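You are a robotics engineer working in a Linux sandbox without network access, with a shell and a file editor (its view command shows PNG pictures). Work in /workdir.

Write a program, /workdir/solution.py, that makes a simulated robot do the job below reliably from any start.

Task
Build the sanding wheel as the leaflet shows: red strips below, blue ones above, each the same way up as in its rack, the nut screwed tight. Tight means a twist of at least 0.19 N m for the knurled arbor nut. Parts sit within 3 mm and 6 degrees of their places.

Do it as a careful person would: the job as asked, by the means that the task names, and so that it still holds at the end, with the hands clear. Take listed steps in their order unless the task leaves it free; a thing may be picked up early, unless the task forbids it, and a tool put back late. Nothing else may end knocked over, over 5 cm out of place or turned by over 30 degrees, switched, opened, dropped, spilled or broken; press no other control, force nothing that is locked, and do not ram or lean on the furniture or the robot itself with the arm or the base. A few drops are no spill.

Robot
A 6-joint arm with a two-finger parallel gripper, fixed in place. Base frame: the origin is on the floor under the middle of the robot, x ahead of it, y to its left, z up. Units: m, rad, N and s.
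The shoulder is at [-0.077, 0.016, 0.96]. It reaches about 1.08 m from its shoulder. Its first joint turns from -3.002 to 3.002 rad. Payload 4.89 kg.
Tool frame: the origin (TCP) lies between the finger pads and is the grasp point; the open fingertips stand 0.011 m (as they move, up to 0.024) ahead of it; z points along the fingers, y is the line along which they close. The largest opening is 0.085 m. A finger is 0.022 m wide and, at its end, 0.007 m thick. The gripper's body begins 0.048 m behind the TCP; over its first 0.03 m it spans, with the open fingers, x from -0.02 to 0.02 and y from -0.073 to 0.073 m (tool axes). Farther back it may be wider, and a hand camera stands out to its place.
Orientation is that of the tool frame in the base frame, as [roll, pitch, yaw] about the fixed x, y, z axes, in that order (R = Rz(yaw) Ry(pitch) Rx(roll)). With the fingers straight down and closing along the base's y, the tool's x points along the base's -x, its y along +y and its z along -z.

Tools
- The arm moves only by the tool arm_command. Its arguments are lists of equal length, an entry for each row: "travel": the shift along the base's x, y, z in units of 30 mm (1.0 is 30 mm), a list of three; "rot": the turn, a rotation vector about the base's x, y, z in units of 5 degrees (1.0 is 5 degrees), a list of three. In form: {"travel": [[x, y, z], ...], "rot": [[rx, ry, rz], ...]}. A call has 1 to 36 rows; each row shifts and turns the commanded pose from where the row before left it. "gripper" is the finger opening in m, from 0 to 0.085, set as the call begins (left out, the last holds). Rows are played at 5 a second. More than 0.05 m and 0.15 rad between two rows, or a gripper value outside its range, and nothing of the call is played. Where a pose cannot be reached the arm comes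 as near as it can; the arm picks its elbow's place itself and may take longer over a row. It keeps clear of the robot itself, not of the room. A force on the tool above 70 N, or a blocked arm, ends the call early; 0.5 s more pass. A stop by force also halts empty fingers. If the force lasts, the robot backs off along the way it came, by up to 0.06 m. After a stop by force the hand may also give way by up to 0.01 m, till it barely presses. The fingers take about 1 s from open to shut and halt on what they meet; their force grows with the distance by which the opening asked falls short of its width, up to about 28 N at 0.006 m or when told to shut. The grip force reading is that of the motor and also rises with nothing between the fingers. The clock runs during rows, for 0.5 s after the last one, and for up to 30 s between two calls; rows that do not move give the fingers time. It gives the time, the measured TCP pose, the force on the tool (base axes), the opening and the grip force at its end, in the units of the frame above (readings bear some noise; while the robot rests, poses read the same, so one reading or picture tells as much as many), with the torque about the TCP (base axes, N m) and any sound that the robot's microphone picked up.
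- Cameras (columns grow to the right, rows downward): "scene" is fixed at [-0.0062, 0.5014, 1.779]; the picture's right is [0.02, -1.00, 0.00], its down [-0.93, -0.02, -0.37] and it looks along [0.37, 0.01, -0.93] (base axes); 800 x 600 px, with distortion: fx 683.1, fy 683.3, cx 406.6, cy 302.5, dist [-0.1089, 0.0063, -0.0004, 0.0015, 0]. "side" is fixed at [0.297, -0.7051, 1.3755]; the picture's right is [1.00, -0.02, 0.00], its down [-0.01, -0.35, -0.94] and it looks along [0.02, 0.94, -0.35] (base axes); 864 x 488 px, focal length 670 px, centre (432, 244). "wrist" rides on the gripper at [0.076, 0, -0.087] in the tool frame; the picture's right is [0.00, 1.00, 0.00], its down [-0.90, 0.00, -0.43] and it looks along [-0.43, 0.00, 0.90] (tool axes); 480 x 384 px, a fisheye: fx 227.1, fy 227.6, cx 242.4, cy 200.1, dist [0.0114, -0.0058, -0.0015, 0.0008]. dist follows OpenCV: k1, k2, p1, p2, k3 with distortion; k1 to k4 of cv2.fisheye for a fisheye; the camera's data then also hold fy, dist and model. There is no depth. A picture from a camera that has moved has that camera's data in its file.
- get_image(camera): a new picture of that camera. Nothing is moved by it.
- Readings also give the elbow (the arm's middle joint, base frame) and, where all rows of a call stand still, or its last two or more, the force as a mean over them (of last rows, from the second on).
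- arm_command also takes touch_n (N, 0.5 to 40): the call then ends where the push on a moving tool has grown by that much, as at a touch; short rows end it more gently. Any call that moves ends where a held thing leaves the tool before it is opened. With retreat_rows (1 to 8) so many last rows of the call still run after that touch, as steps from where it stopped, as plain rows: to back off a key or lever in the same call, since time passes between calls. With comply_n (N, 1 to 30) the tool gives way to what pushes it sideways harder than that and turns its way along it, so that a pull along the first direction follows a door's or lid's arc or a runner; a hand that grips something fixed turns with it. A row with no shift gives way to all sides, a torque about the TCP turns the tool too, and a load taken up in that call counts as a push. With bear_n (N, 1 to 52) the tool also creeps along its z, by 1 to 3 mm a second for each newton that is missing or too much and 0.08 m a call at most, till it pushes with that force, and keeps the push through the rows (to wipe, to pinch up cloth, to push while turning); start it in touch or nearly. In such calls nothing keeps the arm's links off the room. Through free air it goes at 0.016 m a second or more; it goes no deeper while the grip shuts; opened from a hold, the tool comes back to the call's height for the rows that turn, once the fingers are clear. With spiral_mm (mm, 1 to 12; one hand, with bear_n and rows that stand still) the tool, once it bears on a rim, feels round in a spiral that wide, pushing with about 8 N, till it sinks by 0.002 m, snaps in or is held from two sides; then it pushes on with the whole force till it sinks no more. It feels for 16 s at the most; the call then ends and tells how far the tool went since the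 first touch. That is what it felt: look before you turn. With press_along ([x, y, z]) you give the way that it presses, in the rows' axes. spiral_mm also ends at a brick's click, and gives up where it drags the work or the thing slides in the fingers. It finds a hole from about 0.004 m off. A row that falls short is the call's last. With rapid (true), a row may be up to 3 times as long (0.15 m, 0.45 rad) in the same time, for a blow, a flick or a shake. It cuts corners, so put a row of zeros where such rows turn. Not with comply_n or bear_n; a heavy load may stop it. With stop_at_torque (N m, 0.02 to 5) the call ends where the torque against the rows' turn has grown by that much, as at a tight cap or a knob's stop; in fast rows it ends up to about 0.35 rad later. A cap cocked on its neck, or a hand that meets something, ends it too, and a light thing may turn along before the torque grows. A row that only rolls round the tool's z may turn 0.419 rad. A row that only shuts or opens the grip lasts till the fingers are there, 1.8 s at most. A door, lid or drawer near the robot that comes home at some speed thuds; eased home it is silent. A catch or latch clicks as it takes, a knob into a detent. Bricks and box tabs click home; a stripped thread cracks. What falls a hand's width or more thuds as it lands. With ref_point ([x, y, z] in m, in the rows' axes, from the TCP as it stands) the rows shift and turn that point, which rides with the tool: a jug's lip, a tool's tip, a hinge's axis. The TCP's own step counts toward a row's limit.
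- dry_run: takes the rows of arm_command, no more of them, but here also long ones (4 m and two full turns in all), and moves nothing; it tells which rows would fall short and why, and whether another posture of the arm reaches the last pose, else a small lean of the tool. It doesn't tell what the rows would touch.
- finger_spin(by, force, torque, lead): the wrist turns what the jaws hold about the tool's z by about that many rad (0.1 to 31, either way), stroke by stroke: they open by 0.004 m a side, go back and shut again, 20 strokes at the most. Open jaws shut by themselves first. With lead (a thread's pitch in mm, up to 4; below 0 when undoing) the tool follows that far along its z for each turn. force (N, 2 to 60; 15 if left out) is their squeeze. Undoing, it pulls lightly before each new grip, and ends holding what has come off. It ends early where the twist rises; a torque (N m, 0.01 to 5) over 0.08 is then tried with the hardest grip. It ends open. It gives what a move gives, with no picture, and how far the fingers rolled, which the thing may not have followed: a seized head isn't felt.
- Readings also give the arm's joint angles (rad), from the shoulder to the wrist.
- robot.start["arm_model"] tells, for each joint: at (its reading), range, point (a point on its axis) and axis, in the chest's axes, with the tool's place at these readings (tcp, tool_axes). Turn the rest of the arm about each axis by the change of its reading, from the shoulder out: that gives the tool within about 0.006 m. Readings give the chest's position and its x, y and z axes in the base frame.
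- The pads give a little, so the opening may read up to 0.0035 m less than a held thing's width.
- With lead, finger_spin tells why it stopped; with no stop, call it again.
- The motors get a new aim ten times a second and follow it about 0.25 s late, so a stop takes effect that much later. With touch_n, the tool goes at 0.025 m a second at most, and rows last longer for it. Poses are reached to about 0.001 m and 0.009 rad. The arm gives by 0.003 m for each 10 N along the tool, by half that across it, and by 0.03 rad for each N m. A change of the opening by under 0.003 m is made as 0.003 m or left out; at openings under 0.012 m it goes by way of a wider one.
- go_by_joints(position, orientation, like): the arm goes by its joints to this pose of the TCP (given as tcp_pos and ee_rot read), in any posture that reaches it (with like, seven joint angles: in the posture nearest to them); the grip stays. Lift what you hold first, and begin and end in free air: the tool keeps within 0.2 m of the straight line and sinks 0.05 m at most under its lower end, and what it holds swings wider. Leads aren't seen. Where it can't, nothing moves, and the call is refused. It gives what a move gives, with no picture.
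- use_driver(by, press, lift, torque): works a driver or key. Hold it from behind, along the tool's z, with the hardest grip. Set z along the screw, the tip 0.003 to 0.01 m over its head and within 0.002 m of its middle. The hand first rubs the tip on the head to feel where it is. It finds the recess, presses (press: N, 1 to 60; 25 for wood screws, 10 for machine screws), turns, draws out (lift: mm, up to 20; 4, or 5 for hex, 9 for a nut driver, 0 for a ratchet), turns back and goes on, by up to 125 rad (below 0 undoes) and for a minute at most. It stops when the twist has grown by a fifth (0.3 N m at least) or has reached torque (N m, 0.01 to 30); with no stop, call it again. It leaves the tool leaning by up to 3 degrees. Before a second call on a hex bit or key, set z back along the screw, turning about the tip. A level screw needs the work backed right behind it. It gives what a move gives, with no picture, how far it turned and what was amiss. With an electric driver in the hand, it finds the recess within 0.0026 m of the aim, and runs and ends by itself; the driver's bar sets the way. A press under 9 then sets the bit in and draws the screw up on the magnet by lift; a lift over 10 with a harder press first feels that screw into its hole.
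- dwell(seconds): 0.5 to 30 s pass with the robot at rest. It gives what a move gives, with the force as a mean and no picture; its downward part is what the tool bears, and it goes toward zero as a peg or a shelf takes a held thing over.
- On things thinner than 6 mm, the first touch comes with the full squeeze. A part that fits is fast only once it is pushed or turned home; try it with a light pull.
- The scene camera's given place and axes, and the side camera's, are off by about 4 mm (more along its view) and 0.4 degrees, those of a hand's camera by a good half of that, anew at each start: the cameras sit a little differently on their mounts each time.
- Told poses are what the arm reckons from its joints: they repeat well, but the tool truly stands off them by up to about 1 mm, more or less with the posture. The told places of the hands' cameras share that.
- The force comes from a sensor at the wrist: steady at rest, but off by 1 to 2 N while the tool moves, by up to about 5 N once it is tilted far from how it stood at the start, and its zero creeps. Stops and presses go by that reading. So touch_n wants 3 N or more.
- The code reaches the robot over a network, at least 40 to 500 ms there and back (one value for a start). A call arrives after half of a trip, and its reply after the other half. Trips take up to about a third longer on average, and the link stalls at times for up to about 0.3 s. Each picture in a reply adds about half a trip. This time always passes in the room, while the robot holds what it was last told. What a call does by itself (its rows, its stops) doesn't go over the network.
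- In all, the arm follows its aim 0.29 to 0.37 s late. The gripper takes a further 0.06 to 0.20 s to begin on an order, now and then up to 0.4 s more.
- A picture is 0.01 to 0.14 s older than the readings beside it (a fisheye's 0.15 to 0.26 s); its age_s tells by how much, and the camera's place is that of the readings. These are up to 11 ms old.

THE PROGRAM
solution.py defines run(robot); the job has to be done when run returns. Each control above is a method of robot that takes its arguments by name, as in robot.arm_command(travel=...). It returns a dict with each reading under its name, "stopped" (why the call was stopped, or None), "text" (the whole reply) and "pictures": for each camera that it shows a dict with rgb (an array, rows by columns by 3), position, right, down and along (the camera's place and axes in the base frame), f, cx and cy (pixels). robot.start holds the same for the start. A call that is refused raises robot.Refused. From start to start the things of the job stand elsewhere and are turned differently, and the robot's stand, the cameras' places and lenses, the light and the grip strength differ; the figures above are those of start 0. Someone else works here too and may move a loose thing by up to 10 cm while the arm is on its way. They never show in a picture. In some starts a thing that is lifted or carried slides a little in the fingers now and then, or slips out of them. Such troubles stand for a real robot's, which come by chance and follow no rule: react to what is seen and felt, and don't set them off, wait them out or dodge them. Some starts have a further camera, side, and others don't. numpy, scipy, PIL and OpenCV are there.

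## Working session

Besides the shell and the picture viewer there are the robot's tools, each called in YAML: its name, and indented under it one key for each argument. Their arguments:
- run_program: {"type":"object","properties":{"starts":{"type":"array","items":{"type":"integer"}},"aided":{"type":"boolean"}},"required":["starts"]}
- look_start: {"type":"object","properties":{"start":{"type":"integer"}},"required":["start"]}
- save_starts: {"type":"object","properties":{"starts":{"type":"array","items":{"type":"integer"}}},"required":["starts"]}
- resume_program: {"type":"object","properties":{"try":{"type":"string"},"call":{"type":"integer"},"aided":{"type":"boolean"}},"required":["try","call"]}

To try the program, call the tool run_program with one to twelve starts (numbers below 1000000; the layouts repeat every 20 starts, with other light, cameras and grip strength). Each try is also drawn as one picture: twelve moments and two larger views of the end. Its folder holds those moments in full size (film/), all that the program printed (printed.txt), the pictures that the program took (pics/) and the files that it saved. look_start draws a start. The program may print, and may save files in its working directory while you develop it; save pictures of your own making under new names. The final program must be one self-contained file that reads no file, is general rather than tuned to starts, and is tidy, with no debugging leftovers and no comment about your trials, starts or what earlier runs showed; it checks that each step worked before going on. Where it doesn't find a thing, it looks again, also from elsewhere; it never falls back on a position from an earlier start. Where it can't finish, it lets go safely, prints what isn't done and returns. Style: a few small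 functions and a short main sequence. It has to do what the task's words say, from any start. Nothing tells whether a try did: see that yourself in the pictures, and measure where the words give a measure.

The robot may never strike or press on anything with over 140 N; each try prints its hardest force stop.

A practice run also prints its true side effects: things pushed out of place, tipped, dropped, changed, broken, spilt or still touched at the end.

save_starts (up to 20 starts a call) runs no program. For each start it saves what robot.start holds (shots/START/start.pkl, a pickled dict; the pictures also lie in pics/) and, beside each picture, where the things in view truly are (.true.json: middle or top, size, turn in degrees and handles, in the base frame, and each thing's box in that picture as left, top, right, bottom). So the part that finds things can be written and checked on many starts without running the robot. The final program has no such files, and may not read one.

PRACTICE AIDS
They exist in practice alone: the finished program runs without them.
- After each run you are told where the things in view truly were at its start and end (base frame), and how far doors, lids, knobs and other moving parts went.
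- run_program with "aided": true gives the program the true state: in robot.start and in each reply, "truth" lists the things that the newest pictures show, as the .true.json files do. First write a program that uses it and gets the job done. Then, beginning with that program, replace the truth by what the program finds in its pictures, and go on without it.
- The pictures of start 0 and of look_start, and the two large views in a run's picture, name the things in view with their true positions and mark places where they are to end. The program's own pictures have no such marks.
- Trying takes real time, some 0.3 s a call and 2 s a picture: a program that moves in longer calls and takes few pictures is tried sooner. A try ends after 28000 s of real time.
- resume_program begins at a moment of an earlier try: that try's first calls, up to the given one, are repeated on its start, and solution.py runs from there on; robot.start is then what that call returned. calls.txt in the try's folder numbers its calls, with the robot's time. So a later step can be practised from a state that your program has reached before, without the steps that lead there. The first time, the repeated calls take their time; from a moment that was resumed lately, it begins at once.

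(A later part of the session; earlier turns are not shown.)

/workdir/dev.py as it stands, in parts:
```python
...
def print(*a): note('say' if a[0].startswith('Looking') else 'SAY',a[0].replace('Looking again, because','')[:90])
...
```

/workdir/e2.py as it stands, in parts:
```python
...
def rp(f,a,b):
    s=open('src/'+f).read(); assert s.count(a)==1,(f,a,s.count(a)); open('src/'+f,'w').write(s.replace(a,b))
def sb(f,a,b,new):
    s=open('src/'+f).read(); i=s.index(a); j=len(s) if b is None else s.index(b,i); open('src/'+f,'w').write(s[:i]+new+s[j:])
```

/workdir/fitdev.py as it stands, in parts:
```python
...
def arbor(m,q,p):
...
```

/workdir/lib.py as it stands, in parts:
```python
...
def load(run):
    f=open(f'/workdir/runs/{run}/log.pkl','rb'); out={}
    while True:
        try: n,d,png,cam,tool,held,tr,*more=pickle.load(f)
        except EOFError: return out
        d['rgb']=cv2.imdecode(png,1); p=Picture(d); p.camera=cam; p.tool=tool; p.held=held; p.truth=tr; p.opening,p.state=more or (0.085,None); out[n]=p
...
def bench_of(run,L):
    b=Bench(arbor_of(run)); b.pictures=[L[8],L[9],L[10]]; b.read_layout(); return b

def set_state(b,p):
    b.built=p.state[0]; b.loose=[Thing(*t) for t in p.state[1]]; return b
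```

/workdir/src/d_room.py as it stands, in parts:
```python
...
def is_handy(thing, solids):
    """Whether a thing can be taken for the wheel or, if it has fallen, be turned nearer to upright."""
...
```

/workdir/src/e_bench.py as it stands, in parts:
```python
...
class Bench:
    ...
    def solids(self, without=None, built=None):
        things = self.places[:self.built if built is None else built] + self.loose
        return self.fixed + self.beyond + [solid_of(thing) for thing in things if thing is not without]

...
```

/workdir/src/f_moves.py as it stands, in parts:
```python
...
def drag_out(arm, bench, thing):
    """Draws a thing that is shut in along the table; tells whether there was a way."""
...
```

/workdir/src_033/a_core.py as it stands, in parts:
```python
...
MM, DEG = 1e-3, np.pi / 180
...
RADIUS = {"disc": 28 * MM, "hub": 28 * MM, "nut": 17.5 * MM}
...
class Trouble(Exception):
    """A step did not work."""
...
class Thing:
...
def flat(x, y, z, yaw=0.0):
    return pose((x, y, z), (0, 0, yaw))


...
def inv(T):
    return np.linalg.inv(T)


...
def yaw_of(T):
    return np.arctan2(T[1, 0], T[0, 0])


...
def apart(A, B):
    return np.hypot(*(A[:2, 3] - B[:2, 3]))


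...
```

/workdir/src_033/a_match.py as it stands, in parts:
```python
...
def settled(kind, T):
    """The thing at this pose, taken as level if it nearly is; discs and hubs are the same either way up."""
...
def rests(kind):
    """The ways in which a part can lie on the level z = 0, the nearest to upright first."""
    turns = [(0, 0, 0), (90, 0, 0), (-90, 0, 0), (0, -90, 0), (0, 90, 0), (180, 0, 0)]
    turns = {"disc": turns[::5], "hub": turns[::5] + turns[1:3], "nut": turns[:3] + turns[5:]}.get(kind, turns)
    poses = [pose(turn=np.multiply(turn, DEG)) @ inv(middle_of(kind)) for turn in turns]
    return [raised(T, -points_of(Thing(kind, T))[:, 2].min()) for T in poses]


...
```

```bash
cd /workdir; python3 - <<'E'
exec(open('/workdir/e2.py').read())
sb('d_room.py','def drags','def routes','')
sb('f_moves.py','def drag_out','def move_aside','')
rp('f_moves.py','''    raise Trouble(f"the {kind} part " + ("had to be drawn out" if drag_out(arm, bench, wanted) else "cannot be reached"))
''','''    raise Trouble(f"the {kind} part cannot be reached")
''')
rp('e_bench.py','''the slots farthest from a rack are filled first."""''','''the slots far from a rack are filled first, those at the back last."""''')
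rp('e_bench.py','''            places += [Thing(kind, T) for T in sorted(slots, key=lambda T: -apart(T, racks[kind][2]))]
''','''            slots.sort(key=lambda T: ((inv(arbor) @ T)[1, 3] > 0.01, -apart(T, racks[kind][2])))
            places += [Thing(kind, T) for T in slots]
''')
E
cat > t66.py <<'E'
exec(open('/workdir/lib.py').read())
note=lambda *a:None
run='033_start108'; L=load(run); b=bench_of(run,L); set_state(b,L[109]); b.loose=[t for t in b.loose if t.upright]
print([round(np.degrees(yaw_of(inv(b.arbor)@p.pose))) for p in b.places if p.kind not in RADIUS])
S=b.solids(built=len(b.places))
for kind in ('blue','red','hub','nut','disc'):
  for r in rests(kind)[1:]:
    t0=time.time(); print(kind,np.round(r[2,:3]),[int(is_handy(settled(kind,b.arbor@flat(0.0,-0.15,0,a*DEG)@r),S)) for a in range(0,360,90)],round((time.time()-t0)/4,1))
E
timeout 570 python3 t66.py
```

```text
[0, -60, -120, 180, 60, 120, 180, -120, -60, 0, 120, 60]
blue [0. 1. 0.] [1, 1, 0, 1] 1.2
blue [ 0. -1.  0.] [0, 1, 1, 1] 1.2
blue [1. 0. 0.] [1, 1, 1, 0] 8.0
blue [-1.  0.  0.] [1, 0, 1, 1] 7.7
blue [ 0.  0. -1.] [1, 1, 1, 1] 7.9
red [0. 1. 0.] [1, 1, 0, 1] 1.2
red [ 0. -1.  0.] [0, 1, 1, 1] 1.2
red [1. 0. 0.] [1, 1, 1, 0] 8.8
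red [-1.  0.  0.] [1, 0, 1, 1] 8.2
red [ 0.  0. -1.] [1, 1, 1, 1] 8.2
hub [ 0.  0. -1.] [1, 1, 1, 1] 0.3
hub [0. 1. 0.] [1, 1, 1, 1] 5.8
hub [ 0. -1.  0.] [1, 1, 1, 1] 5.9
nut [0. 1. 0.] [1, 1, 0, 1] 1.8
nut [ 0. -1.  0.] [0, 1, 1, 1] 1.8
nut [ 0.  0. -1.] [1, 1, 1, 1] 3.8
disc [ 0.  0. -1.] [1, 1, 1, 1] 0.3
```

```bash
cd /workdir && ./build.sh && wc -l solution.py src/*.py && cat src/a_core.py src/a_match.py
```

```text
1456 solution.py
  1456 solution.py
   331 src/a_core.py
   153 src/a_match.py
   105 src/b_arm.py
   136 src/c_find.py
   163 src/d_room.py
   164 src/e_bench.py
   378 src/f_moves.py
  2886 total
"""Builds the sanding wheel: disc, hub, six red strips, disc, hub, six blue strips, disc, nut.

Poses are 4 x 4 matrices in the base frame. A part's frame lies in its top face, z up.
"""
import collections
import contextlib
import functools
import itertools
from dataclasses import dataclass

import cv2
import numpy as np
from scipy import ndimage
from scipy.spatial.transform import Rotation

MM, DEG = 1e-3, np.pi / 180

# Sizes of the kit.
TABLE = 0.740
COLLAR, HEX_TOP, STUD_TOP = 0.8103, 0.902, 0.927
RADIUS = {"disc": 28 * MM, "hub": 28 * MM, "nut": 17.5 * MM}
HEIGHT = {"disc": 8 * MM, "hub": 36 * MM, "nut": 18.5 * MM, "red": 34.5 * MM, "blue": 34.5 * MM}
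REVERSIBLE = ("disc", "hub")
NUT_HEAD = 12.5 * MM  # its knurled part, with a white mark on top and a boss below
POCKET = (17.55 * MM, 22.3 * MM)
STRIP_LENGTH = {"red": 50 * MM, "blue": 36 * MM}
STRIP_WIDTH, SPINE, SLOT = 8 * MM, 18 * MM, 17.9 * MM
RACK_FLOOR, RACK_PITCH = 0.746, 38 * MM
TABLE_FRONT = 0.20  # how far before the arbor the table ends
OTHER_JOBS = ((-2, -0.44, 0.26), (0.43, 2, 0.06), (0.64, 2, 0.26))  # from and to x beside the arbor, and how high
TILT = {"disc": 35, "hub": 35, "nut": 0, "red": 0, "blue": 0}  # degrees; keeps the palm off the stud
PAD_PLACE = {0: 0, 12: 3.5 * MM, 24: -5 * MM, 35: -7.7 * MM}  # where a ring lies across the pads at each tilt
SLACK = 13 * MM  # how much wider than a part the fingers open
SEATED = {"disc": 3 * MM, "hub": 3 * MM, "red": 3 * MM, "blue": 3 * MM, "nut": 12 * MM}  # the nut: on its thread
PITCH, TIGHT = 1.25, 0.32  # mm and N m
GLARE = 190  # where the table looks brighter than this, a lamp is mirrored in it
LEAFLET_WIDTH, LEAFLET_LENGTH, LEAFLET_SLOPE = 0.42, 0.30, 60 * DEG


class Trouble(Exception):
    """A step did not work."""


@dataclass(eq=False)
class Thing:
    kind: str
    pose: np.ndarray

    @property
    def middle(self):
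        return (self.pose @ middle_of(self.kind))[:3, 3]

    @property
    def upright(self):
        return self.pose[2, 2] > np.cos(5 * DEG)


# ---------------------------------------------------------------- geometry

def pose(position=(0, 0, 0), turn=(0, 0, 0)):
    T = np.eye(4)
    T[:3, :3] = Rotation.from_rotvec(turn).as_matrix()
    T[:3, 3] = position
    return T


def flat(x, y, z, yaw=0.0):
    return pose((x, y, z), (0, 0, yaw))


def downward(position, heading, tilt=0.0):
    """Tool pose with the camera's side toward heading; tilt leans the hand away from there."""
    return flat(*position, heading) @ pose(turn=(np.pi, 0, 0)) @ pose(turn=(0, tilt, 0))


def raised(T, rise):
    return pose((0, 0, rise)) @ T


def at_height(T, z):
    return raised(T, z - T[2, 3])


def inv(T):
    return np.linalg.inv(T)


def apply(T, points):
    return np.asarray(points) @ T[:3, :3].T + T[:3, 3]


def yaw_of(T):
    return np.arctan2(T[1, 0], T[0, 0])


def turn_between(A, B):
    return Rotation.from_matrix(B[:3, :3] @ A[:3, :3].T).as_rotvec()


def wrap(angle, period=2 * np.pi):
    return (angle + period / 2) % period - period / 2


def unit(angle):
    return np.array([np.cos(angle), np.sin(angle), 0.0])


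def apart(A, B):
    return np.hypot(*(A[:2, 3] - B[:2, 3]))


# ---------------------------------------------------------------- pictures

def camera_pose(data):
    u, _, vt = np.linalg.svd(np.column_stack([data["right"], data["down"], data["along"]]))
    T = pose(data["position"])
    T[:3, :3] = u @ vt
    return T


class Picture:
    def __init__(self, data, correction=np.eye(4)):
        self.data = data
        self.rgb = data["rgb"].astype(np.float32)
        self.camera = camera_pose(data) @ correction
        self.layers = {}

    def project(self, points, camera=None):
        x, y, z = np.moveaxis(apply(inv(self.camera if camera is None else camera), points), -1, 0)
        data, k = self.data, self.data.get("dist", np.zeros(5))
        if data.get("model") == "fisheye":
            r = np.hypot(x, y) + 1e-12
            t = np.arctan2(r, z)
            s = t * np.polyval([k[3], k[2], k[1], k[0], 1], t * t) / r
            a, b, seen = x * s, y * s, t < 60 * DEG
        else:
            x, y = x / np.maximum(z, MM), y / np.maximum(z, MM)
            r2 = x * x + y * y
            s = np.polyval([k[4], k[1], k[0], 1], r2)
            a = x * s + 2 * k[2] * x * y + k[3] * (r2 + 2 * x * x)
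            b = y * s + k[2] * (r2 + 2 * y * y) + 2 * k[3] * x * y
            seen = r2 < 1.2
        pixels = np.stack([data["f"] * a + data["cx"], data.get("fy", data["f"]) * b + data["cy"]], -1)
        return np.where(seen[..., None], pixels - 0.5, -1000.0)

    def rays(self):
        """The direction of sight of every second pixel of the wrist camera."""
        data, (height, width) = self.data, self.rgb.shape[:2]
        lens = np.array([[data["f"], 0, data["cx"]], [0, data["fy"], data["cy"]], [0, 0, 1]])
        pixels = np.ascontiguousarray(np.mgrid[1.0:width:2, 1.0:height:2].T)
        rays = np.insert(cv2.fisheye.undistortPoints(pixels, lens, np.array(data["dist"])), 2, 1, axis=2)
        return rays / np.linalg.norm(rays, axis=2, keepdims=True) @ self.camera[:3, :3].T

    def layer(self, name):
        """The picture as a map of one quality, with channels last."""
        if name not in self.layers:
            r, g, b = np.moveaxis(self.rgb, -1, 0)
            value = {"rgb": lambda: self.rgb,
                     "linear": lambda: 400 * (self.rgb / 255) ** 2.2,
                     "log": lambda: 60 * np.log(self.rgb.mean(2) + 12),
                     "yellow": lambda: 250 * (g - b) / (g + b + 30),
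                     "red": lambda: 250 * (r - g - np.maximum(g - b, 0)) / (r + g + 30),
                     "blue": lambda: 200 * (b - r) / (b + r + 30)}[name]()
            self.layers[name] = np.ascontiguousarray(np.atleast_3d(value), np.float32)
        return self.layers[name]

    def sample(self, name, pixels):
        u, v = np.moveaxis(pixels.astype(np.float32), -1, 0)
        return np.atleast_3d(cv2.remap(self.layer(name), u, v, cv2.INTER_CUBIC, borderValue=(np.nan,) * 3))


# ---------------------------------------------------------------- outlines of the parts
# An outline is a list of (layer, edges); each row of edges is a point and the edge's direction.

def line(a, b, count):
    a, b = np.array(a, float) * MM, np.array(b, float) * MM
    t = 0.1 + 0.8 * (np.arange(count)[:, None] + 0.5) / count
    return np.hstack([a + t * (b - a), np.tile((b - a) / np.linalg.norm(b - a), (count, 1))])


def arc(radius, z, count, first=0.0, last=2 * np.pi):
    t = first + (np.arange(count) + 0.5) / count * (last - first)
    c, s = np.cos(t), np.sin(t)
    return np.column_stack([radius * MM * c, radius * MM * s, 0 * t + z * MM, -s, c, 0 * t])


def moved(T, edges):
    return np.hstack([apply(T, edges[:, :3]), edges[:, 3:] @ T[:3, :3].T])


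def around(edges, count):
    return np.vstack([moved(flat(0, 0, 0, 2 * np.pi * k / count), edges) for k in range(count)])


def unhidden(edges, eye, radius, low, high):
    """The edges that an upright cylinder on the z axis (sizes in mm) does not hide from the eye."""
    rays = eye - edges[:, :3]
    z = np.linspace(low, high, 40)[:, None] * MM
    t = (z - edges[:, 2]) / rays[:, 2]
    inside = np.hypot(edges[:, 0] + t * rays[:, 0], edges[:, 1] + t * rays[:, 1]) < radius * MM
    return edges[~(inside & (t > 0)).any(0)]


def facing(edges, eye):
    """How far the eye stands outside the upright wall under each edge (anticlockwise edges)."""
    return ((eye - edges[:, :3])[:, :2] * edges[:, [4, 3]] * [1, -1]).sum(1)


def arbor_outline(eye):
    """The arbor's frame lies on the table, x along the lugs of its block."""
    collar, top = (COLLAR - TABLE) / MM, (HEX_TOP - TABLE) / MM
    block, rim = around(line((31.8, -31.8, 42), (31.8, 31.8, 42), 14), 4), arc(22.8, collar, 48)
    lugs = around(np.vstack([line((53.7, -11.8, 7), (53.7, 11.8, 7), 6), line((53.7, 11.8, 7), (32, 11.8, 7), 6),
                             line((32, -11.8, 7), (53.7, -11.8, 7), 6)]), 2)
    low = np.vstack([block[facing(block, eye) < 5 * MM], unhidden(lugs, eye, 35, 8, 42)])
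    low = np.vstack([unhidden(low, eye, 24.5, 43, collar), rim[facing(rim, eye) < 8 * MM]])
    low = unhidden(unhidden(low, eye, 11, collar, top), eye, 7.5, top, 187)
    if np.hypot(*eye[:2]) < 30 * MM:
        return [("rgb", low)]
    foot = around(line((8, -4.6, collar), (8, 4.6, collar), 4), 6)
    front = facing(foot, eye)[::4] > 0
    corners = around(line((8, 4.6, collar), (8, 4.6, top), 16), 6)[np.repeat(front != np.roll(front, -1), 16)]
    tip = arc(4, (STUD_TOP - TABLE) / MM, 16)
    return [("rgb", np.vstack([low, foot[facing(foot, eye) > 10 * MM], corners, tip]))]


def disc_outline(eye):
    top, bottom = arc(27.9, 0, 60), arc(27.9, -8, 60)
    return [("rgb", np.vstack([top[facing(top, eye) < 10 * MM], bottom[facing(top, eye) > 50 * MM], arc(9.5, 0, 30)]))]


def nut_outline(eye):
    top = arc(17.4, 0, 48)
    return [("log", np.vstack([top[facing(top, eye) < 10 * MM], arc(5.15, 0, 20)]))]


def silhouette(kind):
    def outline(eye):
        top, bottom = arc(RADIUS[kind] / MM, 0, 48), arc(RADIUS[kind] / MM, -HEIGHT[kind] / MM, 48)
        return [("log", np.vstack([top[facing(top, eye) < 0], bottom[facing(top, eye) > 0]]))]
    return outline


def pocket_edges():
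    a, b = POCKET[0] / MM, POCKET[1] / MM
    return np.vstack([line((a, -5.3, 0), (a, -2.5, 0), 2), line((a, 2.5, 0), (a, 5.3, 0), 2),
                      line((a, 5.3, 0), (b, 5.3, 0), 3), line((b, -5.3, 0), (a, -5.3, 0), 3),
                      line((b, 5.3, 0), (b, 2.6, 0), 2), line((b, -2.6, 0), (b, -5.3, 0), 2),
                      line((b, 2.6, 0), (27.8, 2.6, 0), 3), line((27.8, -2.6, 0), (b, -2.6, 0), 3)])


def hub_outline(eye):
    """The hub's x axis runs through a slot and a flat of its bore."""
    rim = around(arc(27.85, 0, 10, 0.16, np.pi / 3 - 0.16), 6)
    bore = around(line((9.1, -4.5, 0), (9.1, 4.5, 0), 4), 6)
    return [("log", np.vstack([rim[facing(rim, eye) < 5 * MM], around(pocket_edges(), 6), bore]))]


def strip_outline(colour, layer):
    """A strip's frame lies on top of the end of its head, x toward the flap."""
    face = np.vstack([line((0, -4, -34), (0, 4, -34), 10)] + [line((0, y, -34), (0, y, 0), 10) for y in (-4, 4)])
    spine = np.vstack([line((18, -1.5, 0), (18, 1.5, 0), 8)] + [line((11, y, 0), (18, y, 0), 3) for y in (-4, 4)])
    return lambda eye: [(layer, face), (colour, spine)]


OUTLINE = {"disc": disc_outline, "hub": hub_outline, "nut": nut_outline,
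           "red": strip_outline("red", "red"), "blue": strip_outline("blue", "blue")}


# ---------------------------------------------------------------- fitting outlines to pictures

def find_edges(picture, layer, edges, reach):
    """For each edge: the nearest strong step across it in the picture, its normal and a weight."""
    pixels = picture.project(edges[:, :3])
    along = picture.project(edges[:, :3] + edges[:, 3:] * 0.1 * MM) - pixels
    along /= np.linalg.norm(along, axis=1, keepdims=True) + 1e-9
    normal = along[:, ::-1] * [-1, 1]
    s = np.arange(-reach - 1, reach + 1.01, 0.25)
    across = pixels[:, None] + s[:, None] * normal[:, None]
    profile = sum(picture.sample(layer, across + k * along[:, None]) for k in (-0.7, 0, 0.7)) / 3
    step, s = np.nan_to_num(np.linalg.norm(profile[:, 4:] - profile[:, :-4], axis=2)), s[2:-2]
    before, here, after = step[:, :-4], step[:, 2:-2], step[:, 4:]
    peak = (here >= step[:, 1:-3]) & (here >= step[:, 3:-1]) & (here > before) & (here > after)
    best = np.argmax(peak * here * np.exp(-0.5 * (s[2:-2] / reach) ** 2), axis=1)
    a, b, c, peak = (v[np.arange(len(best)), best] for v in (before, here, after, peak))
    shift = s[best + 2] + 0.25 * np.clip((a - c) / np.minimum(a - 2 * b + c, -1e-6), -2, 2)
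    return pixels + shift[:, None] * normal, normal, peak * np.clip((b - 2) / 16, 0, 1)


def fit(pictures, outline, T, spread, reaches=(5, 3, 2, 1.5), camera_spread=(0,) * 6):
    """Moves the pose T till the outline lies on the pictures' edges.

    spread: how far T may be off, along (mm) and about (degrees) its axes; camera_spread likewise
    for the camera. Returns the pose, the share of the outline that was seen, and the camera's shift.
    """
    scale = np.r_[spread, camera_spread] * np.tile([MM] * 3 + [DEG] * 3, 2)
    free, x = np.flatnonzero(scale), np.zeros(12)
    cameras = [picture.camera for picture in pictures]

    def poses(x):
        v = x * scale
        return T @ pose(v[:3], v[3:6]), pose(v[6:9], v[9:])

    def misses(x):
        part, shift = poses(x)
        return np.concatenate([((p.project(apply(part, e[:, :3]), c @ shift) - found) * normal).sum(1)
                               for p, c, e, found, normal, _ in marks])

    for reach in reaches:
        (part, shift), marks = poses(x), []
        for picture, camera in zip(pictures, cameras):
            picture.camera = camera @ shift
            for layer, edges in outline(apply(inv(part), picture.camera[:3, 3])):
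                if len(edges):
                    marks.append((picture, camera, edges) + find_edges(picture, layer, moved(part, edges), reach))
        strength = np.concatenate([mark[-1] for mark in marks])
        slope = np.column_stack([(misses(x + 1e-3 * np.eye(12)[i]) - misses(x)) / 1e-3 for i in free])
        slope[np.abs(slope).max(1) > 1e4] = 0
        miss = misses(x)
        for _ in range(8):
            weight = strength / (1 + (miss / (reach / 4)) ** 2) / 0.6 ** 2
            change = -np.linalg.solve(slope.T * weight @ slope + np.eye(len(free)), slope.T * weight @ miss + x[free])
            x[free] += change
            miss = miss + slope @ change
    part, shift = poses(x)
    return part, float(np.mean((strength > 0.2) & (np.abs(miss) < 0.7))), shift


def best_of(pictures, outline, guesses, spread, reaches=(4, 2.5, 1.5)):
    fits = [fit(pictures, outline, T, spread, reaches)[:2] for T in guesses]
    return max(fits, key=lambda result: result[1], default=(None, 0.0))


# ---------------------------------------------------------------- matching the faces of the parts

def size_of(kind):
    length, width = (2 * RADIUS[kind],) * 2 if kind in RADIUS else (STRIP_LENGTH[kind], STRIP_WIDTH)
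    return np.array([length, width, NUT_HEAD if kind == "nut" else HEIGHT[kind]])


def middle_of(kind):
    return pose((STRIP_LENGTH.get(kind, 0) / 2, 0, -size_of(kind)[2] / 2))


def tumbled(kind, T, angle):
    return T @ middle_of(kind) @ pose(turn=(0, angle, 0)) @ inv(middle_of(kind))


def settled(kind, T):
    """The thing at this pose, taken as level if it nearly is; discs and hubs are the same either way up."""
    if kind in REVERSIBLE and T[2, 2] < 0:
        T = tumbled(kind, T, np.pi)
    if T[2, 2] > np.cos(7 * DEG):
        T = flat(*(T @ middle_of(kind))[:3, 3], yaw_of(T)) @ inv(middle_of(kind))
    return Thing(kind, T)


def points_of(thing):
    """Points round the top and the bottom of a thing."""
    if thing.kind in RADIUS:
        top = arc(RADIUS[thing.kind] / MM, 0, 16, -np.pi / 16, 31 * np.pi / 16)[:, :3]
    else:
        top = np.array([(x, y, 0) for x in np.linspace(0, STRIP_LENGTH[thing.kind], 4) for y in (-4 * MM, 4 * MM)])
    return apply(thing.pose, np.vstack([top, top - (0, 0, HEIGHT[thing.kind])]))


@functools.cache
def rests(kind):
    """The ways in which a part can lie on the level z = 0, the nearest to upright first."""
    turns = [(0, 0, 0), (90, 0, 0), (-90, 0, 0), (0, -90, 0), (0, 90, 0), (180, 0, 0)]
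    turns = {"disc": turns[::5], "hub": turns[::5] + turns[1:3], "nut": turns[:3] + turns[5:]}.get(kind, turns)
    poses = [pose(turn=np.multiply(turn, DEG)) @ inv(middle_of(kind)) for turn in turns]
    return [raised(T, -points_of(Thing(kind, T))[:, 2].min()) for T in poses]


@functools.cache
def skin(kind):
    """Points on a part's faces, from its middle; their normals times their areas; which of them are not bristles."""
    cells, size = np.arange(1, 61)[:, None] * (0.8192, 0.6710, 0.5497) % 1 - 0.5, size_of(kind)
    if kind in RADIUS:
        ways = np.array([unit(2 * np.pi * share) for share in cells[:, 0]])
        faces = [(ways * np.sqrt(0.56 + 0.88 * cells[:, 1:2]) / 2 + (0, 0, side / 2), 0 * ways + (0, 0, 0.7 * side))
                 for side in (-1, 1)] + [(ways / 2 + cells * (0, 0, 1), np.pi * ways)]
    else:
        faces = [(np.where(normal, normal / 2, cells), 0 * cells + normal) for normal in np.vstack([np.eye(3), -np.eye(3)])]
    points, normals = (np.vstack(column) for column in zip(*faces))
    body = ((points[:, 0] + 0.5) * size[0] < SPINE) | (normals[:, 1] < 0) | (kind in RADIUS)
    plain = body | (points[:, 1] > -0.25)  # the edge of the backing blurs into the bristles
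    return (points * size)[plain], (normals * size.prod() / size / len(cells))[plain], body[plain]


def evidence(picture, kind, table):
    """For each pixel, up to 1: how much it looks like bristles, and like the body of this kind of part."""
    r, g, b = np.moveaxis(np.log(cv2.GaussianBlur(picture.rgb, (0, 0), 0.7) / table + 0.05), -1, 0)
    redder, yellower = r - g, g - b
    bristles = np.min([yellower - 0.15, 0.43 * yellower - 0.065 * g - redder, redder + 0.05, 0.25 - g], axis=0) / 0.035
    if kind in RADIUS:
        body = np.minimum(g / 0.08 - 2.5 if kind == "disc" else -g / 0.15 - 2.3, 3 - np.hypot(redder, yellower) / 0.06)
    else:
        body = (redder - 0.4 * yellower - 0.3 if kind == "red" else -yellower - 0.15) / 0.08
    return np.clip(np.dstack([bristles, body]), -0.7, 1).astype(np.float32)


def agreement(picture, maps, kind, middles):
    """For each pose of the part's middle: the solid angle that looks like it less that which does not; and its whole.

    maps: the evidence, and how far the sight is free. What is hidden counts a little against the pose.
    """
    points, areas, body = skin(kind)
    turns = np.swapaxes(middles[:, :3, :3], 1, 2)
    points = points @ turns + middles[:, None, :3, 3]
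    rays = picture.camera[:3, 3] - points
    distances, seen = np.linalg.norm(rays, axis=2), cv2.remap(maps, np.float32(picture.project(points)), None, cv2.INTER_LINEAR)
    hidden = distances > seen[..., 2] + 0.004
    angles = np.maximum((areas @ turns * rays).sum(2), 0) / distances ** 3 * np.where(hidden, 0.1, 1)
    return np.array([(angles * np.where(hidden, -0.5, np.where(body, seen[..., 1], seen[..., 0]))).sum(1), angles.sum(1)])


def match(views, kind, guesses, spread, count=300, rounds=9):
    """Tries poses round the guesses, ever nearer to the best ones, against views of (picture, maps).

    spread: mm along and degrees about the base axes. Returns the pose, its agreement (up to 1) and its score.
    """
    random, middles = np.random.default_rng(0), np.array(guesses) @ middle_of(kind)
    for k in range(rounds):
        steps = random.normal(size=(count, 6)) * spread * np.repeat([MM, DEG], 3) * 0.68 ** k
        trials = random.choice(middles, count)
        trials[:, :3, :3] = Rotation.from_rotvec(steps[:, 3:]).as_matrix() @ trials[:, :3, :3]
        trials[:, :3, 3] += steps[:, :3]
        trials[:, 2, 3] = np.maximum(trials[:, 2, 3], TABLE - (trials[:, 2, :3] @ skin(kind)[0].T).min(1))
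        middles = np.vstack([middles, trials])
        score, whole = sum(agreement(picture, maps, kind, middles) for picture, maps in views)
        best = np.argsort(-score)[:count // 20]
        middles = middles[best]
    return middles[0] @ inv(middle_of(kind)), score[best[0]] / (whole[best[0]] + 1e-9), score[best[0]]


def circles(T, radii, count=36):
    return np.stack([apply(T, arc(radius / MM, 0, count)[:, :3]) for radius in radii])


def on_circles(picture, layer, T, radii, count=36):
    return np.nan_to_num(picture.sample(layer, picture.project(circles(T, radii, count))))


def neck_shade(picture, T):
    """How much darker than its spine the neck of a strip looks."""
    y = 4 * np.sign(apply(inv(T), picture.camera[:3, 3])[1])
    lines = np.stack([apply(T, line((x, y, -34), (x, y, 0), 12)[:, :3]) for x in (7.5, 14.5)])
    return np.clip(np.nan_to_num(np.diff(picture.sample("log", picture.project(lines)).mean((1, 2)))[0] / 60), -0.2, 0.2)


def white_mark(picture, T):
    """Above zero if the top of the nut shows its mark, below if it should but does not."""
    eye = apply(inv(T), picture.camera[:3, 3])
    spokes = on_circles(picture, "log", T, [0.009, 0.011, 0.013], 90)[..., 0].mean(0)
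    return np.clip((spokes.max() - np.median(spokes)) / 60 - 0.45, -0.2, 0.2) * (eye[2] > 0.25 * np.linalg.norm(eye))


def how_it_lies(views, kind, point):
    """The thing that lies near the point in any way, or None; to lie level is the likelier."""
    fits, yaws, pictures = [], np.arange(0, 360, 30) * DEG, [picture for picture, _ in views]
    for rest in rests(kind):
        for odds, z, spread in ((1.14, TABLE, (10, 10, 0, 0, 0, 15)), (1.07, point[2] - 0.01, (9, 9, 9, 0, 0, 15)),
                                (1, point[2] - 0.01, (9, 9, 9, 20, 20, 15))):
            T, share, score = match(views, kind, [flat(*point[:2], max(z, TABLE), yaw) @ rest for yaw in yaws], spread)
            fits.append((odds * score, share, T))
    _, share, T = max(fits, key=lambda entry: entry[0])
    note("fits", T, [round(1e3 * f[0]) for f in fits])  #dbg
    if kind == "hub":
        guesses = [flat(*upright[:3, 3], yaw) for _, _, upright in fits[:2] for yaw in yaws[:4] / 2]
        upright, seen = best_of(pictures, hub_outline, guesses, (5, 5, 3, 0, 0, 8), (7, 4, 2.5, 1.5))
        note("hub upright", seen, upright)  #dbg
        T, share = (upright, 1) if seen > 0.3 else (T, share)
    elif kind == "disc" and share > 0:
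        note("disc share", share)  #dbg
        T, share, _ = fit(pictures, disc_outline, settled(kind, T).pose, (3, 3, 3, 6, 6, 0))
    elif kind not in REVERSIBLE:
        telltale, step = (white_mark, 180) if kind == "nut" else (neck_shade, 90)
        fits = [match(views, kind, [tumbled(kind, T, a * DEG)], (1, 1, 0, 0, 0, 1), rounds=4) for a in range(0, 360, step)]
        note("necks", [(round(1e3 * f[2]), round(float(np.mean([telltale(p, f[0]) for p in pictures])), 2)) for f in fits])  #dbg
        T, share, _ = max(fits, key=lambda entry: entry[2] * (1 + np.mean([telltale(p, entry[0]) for p in pictures])))
    note("lies", kind, share, T)  #dbg
    return settled(kind, T) if share > 0.4 else None
```

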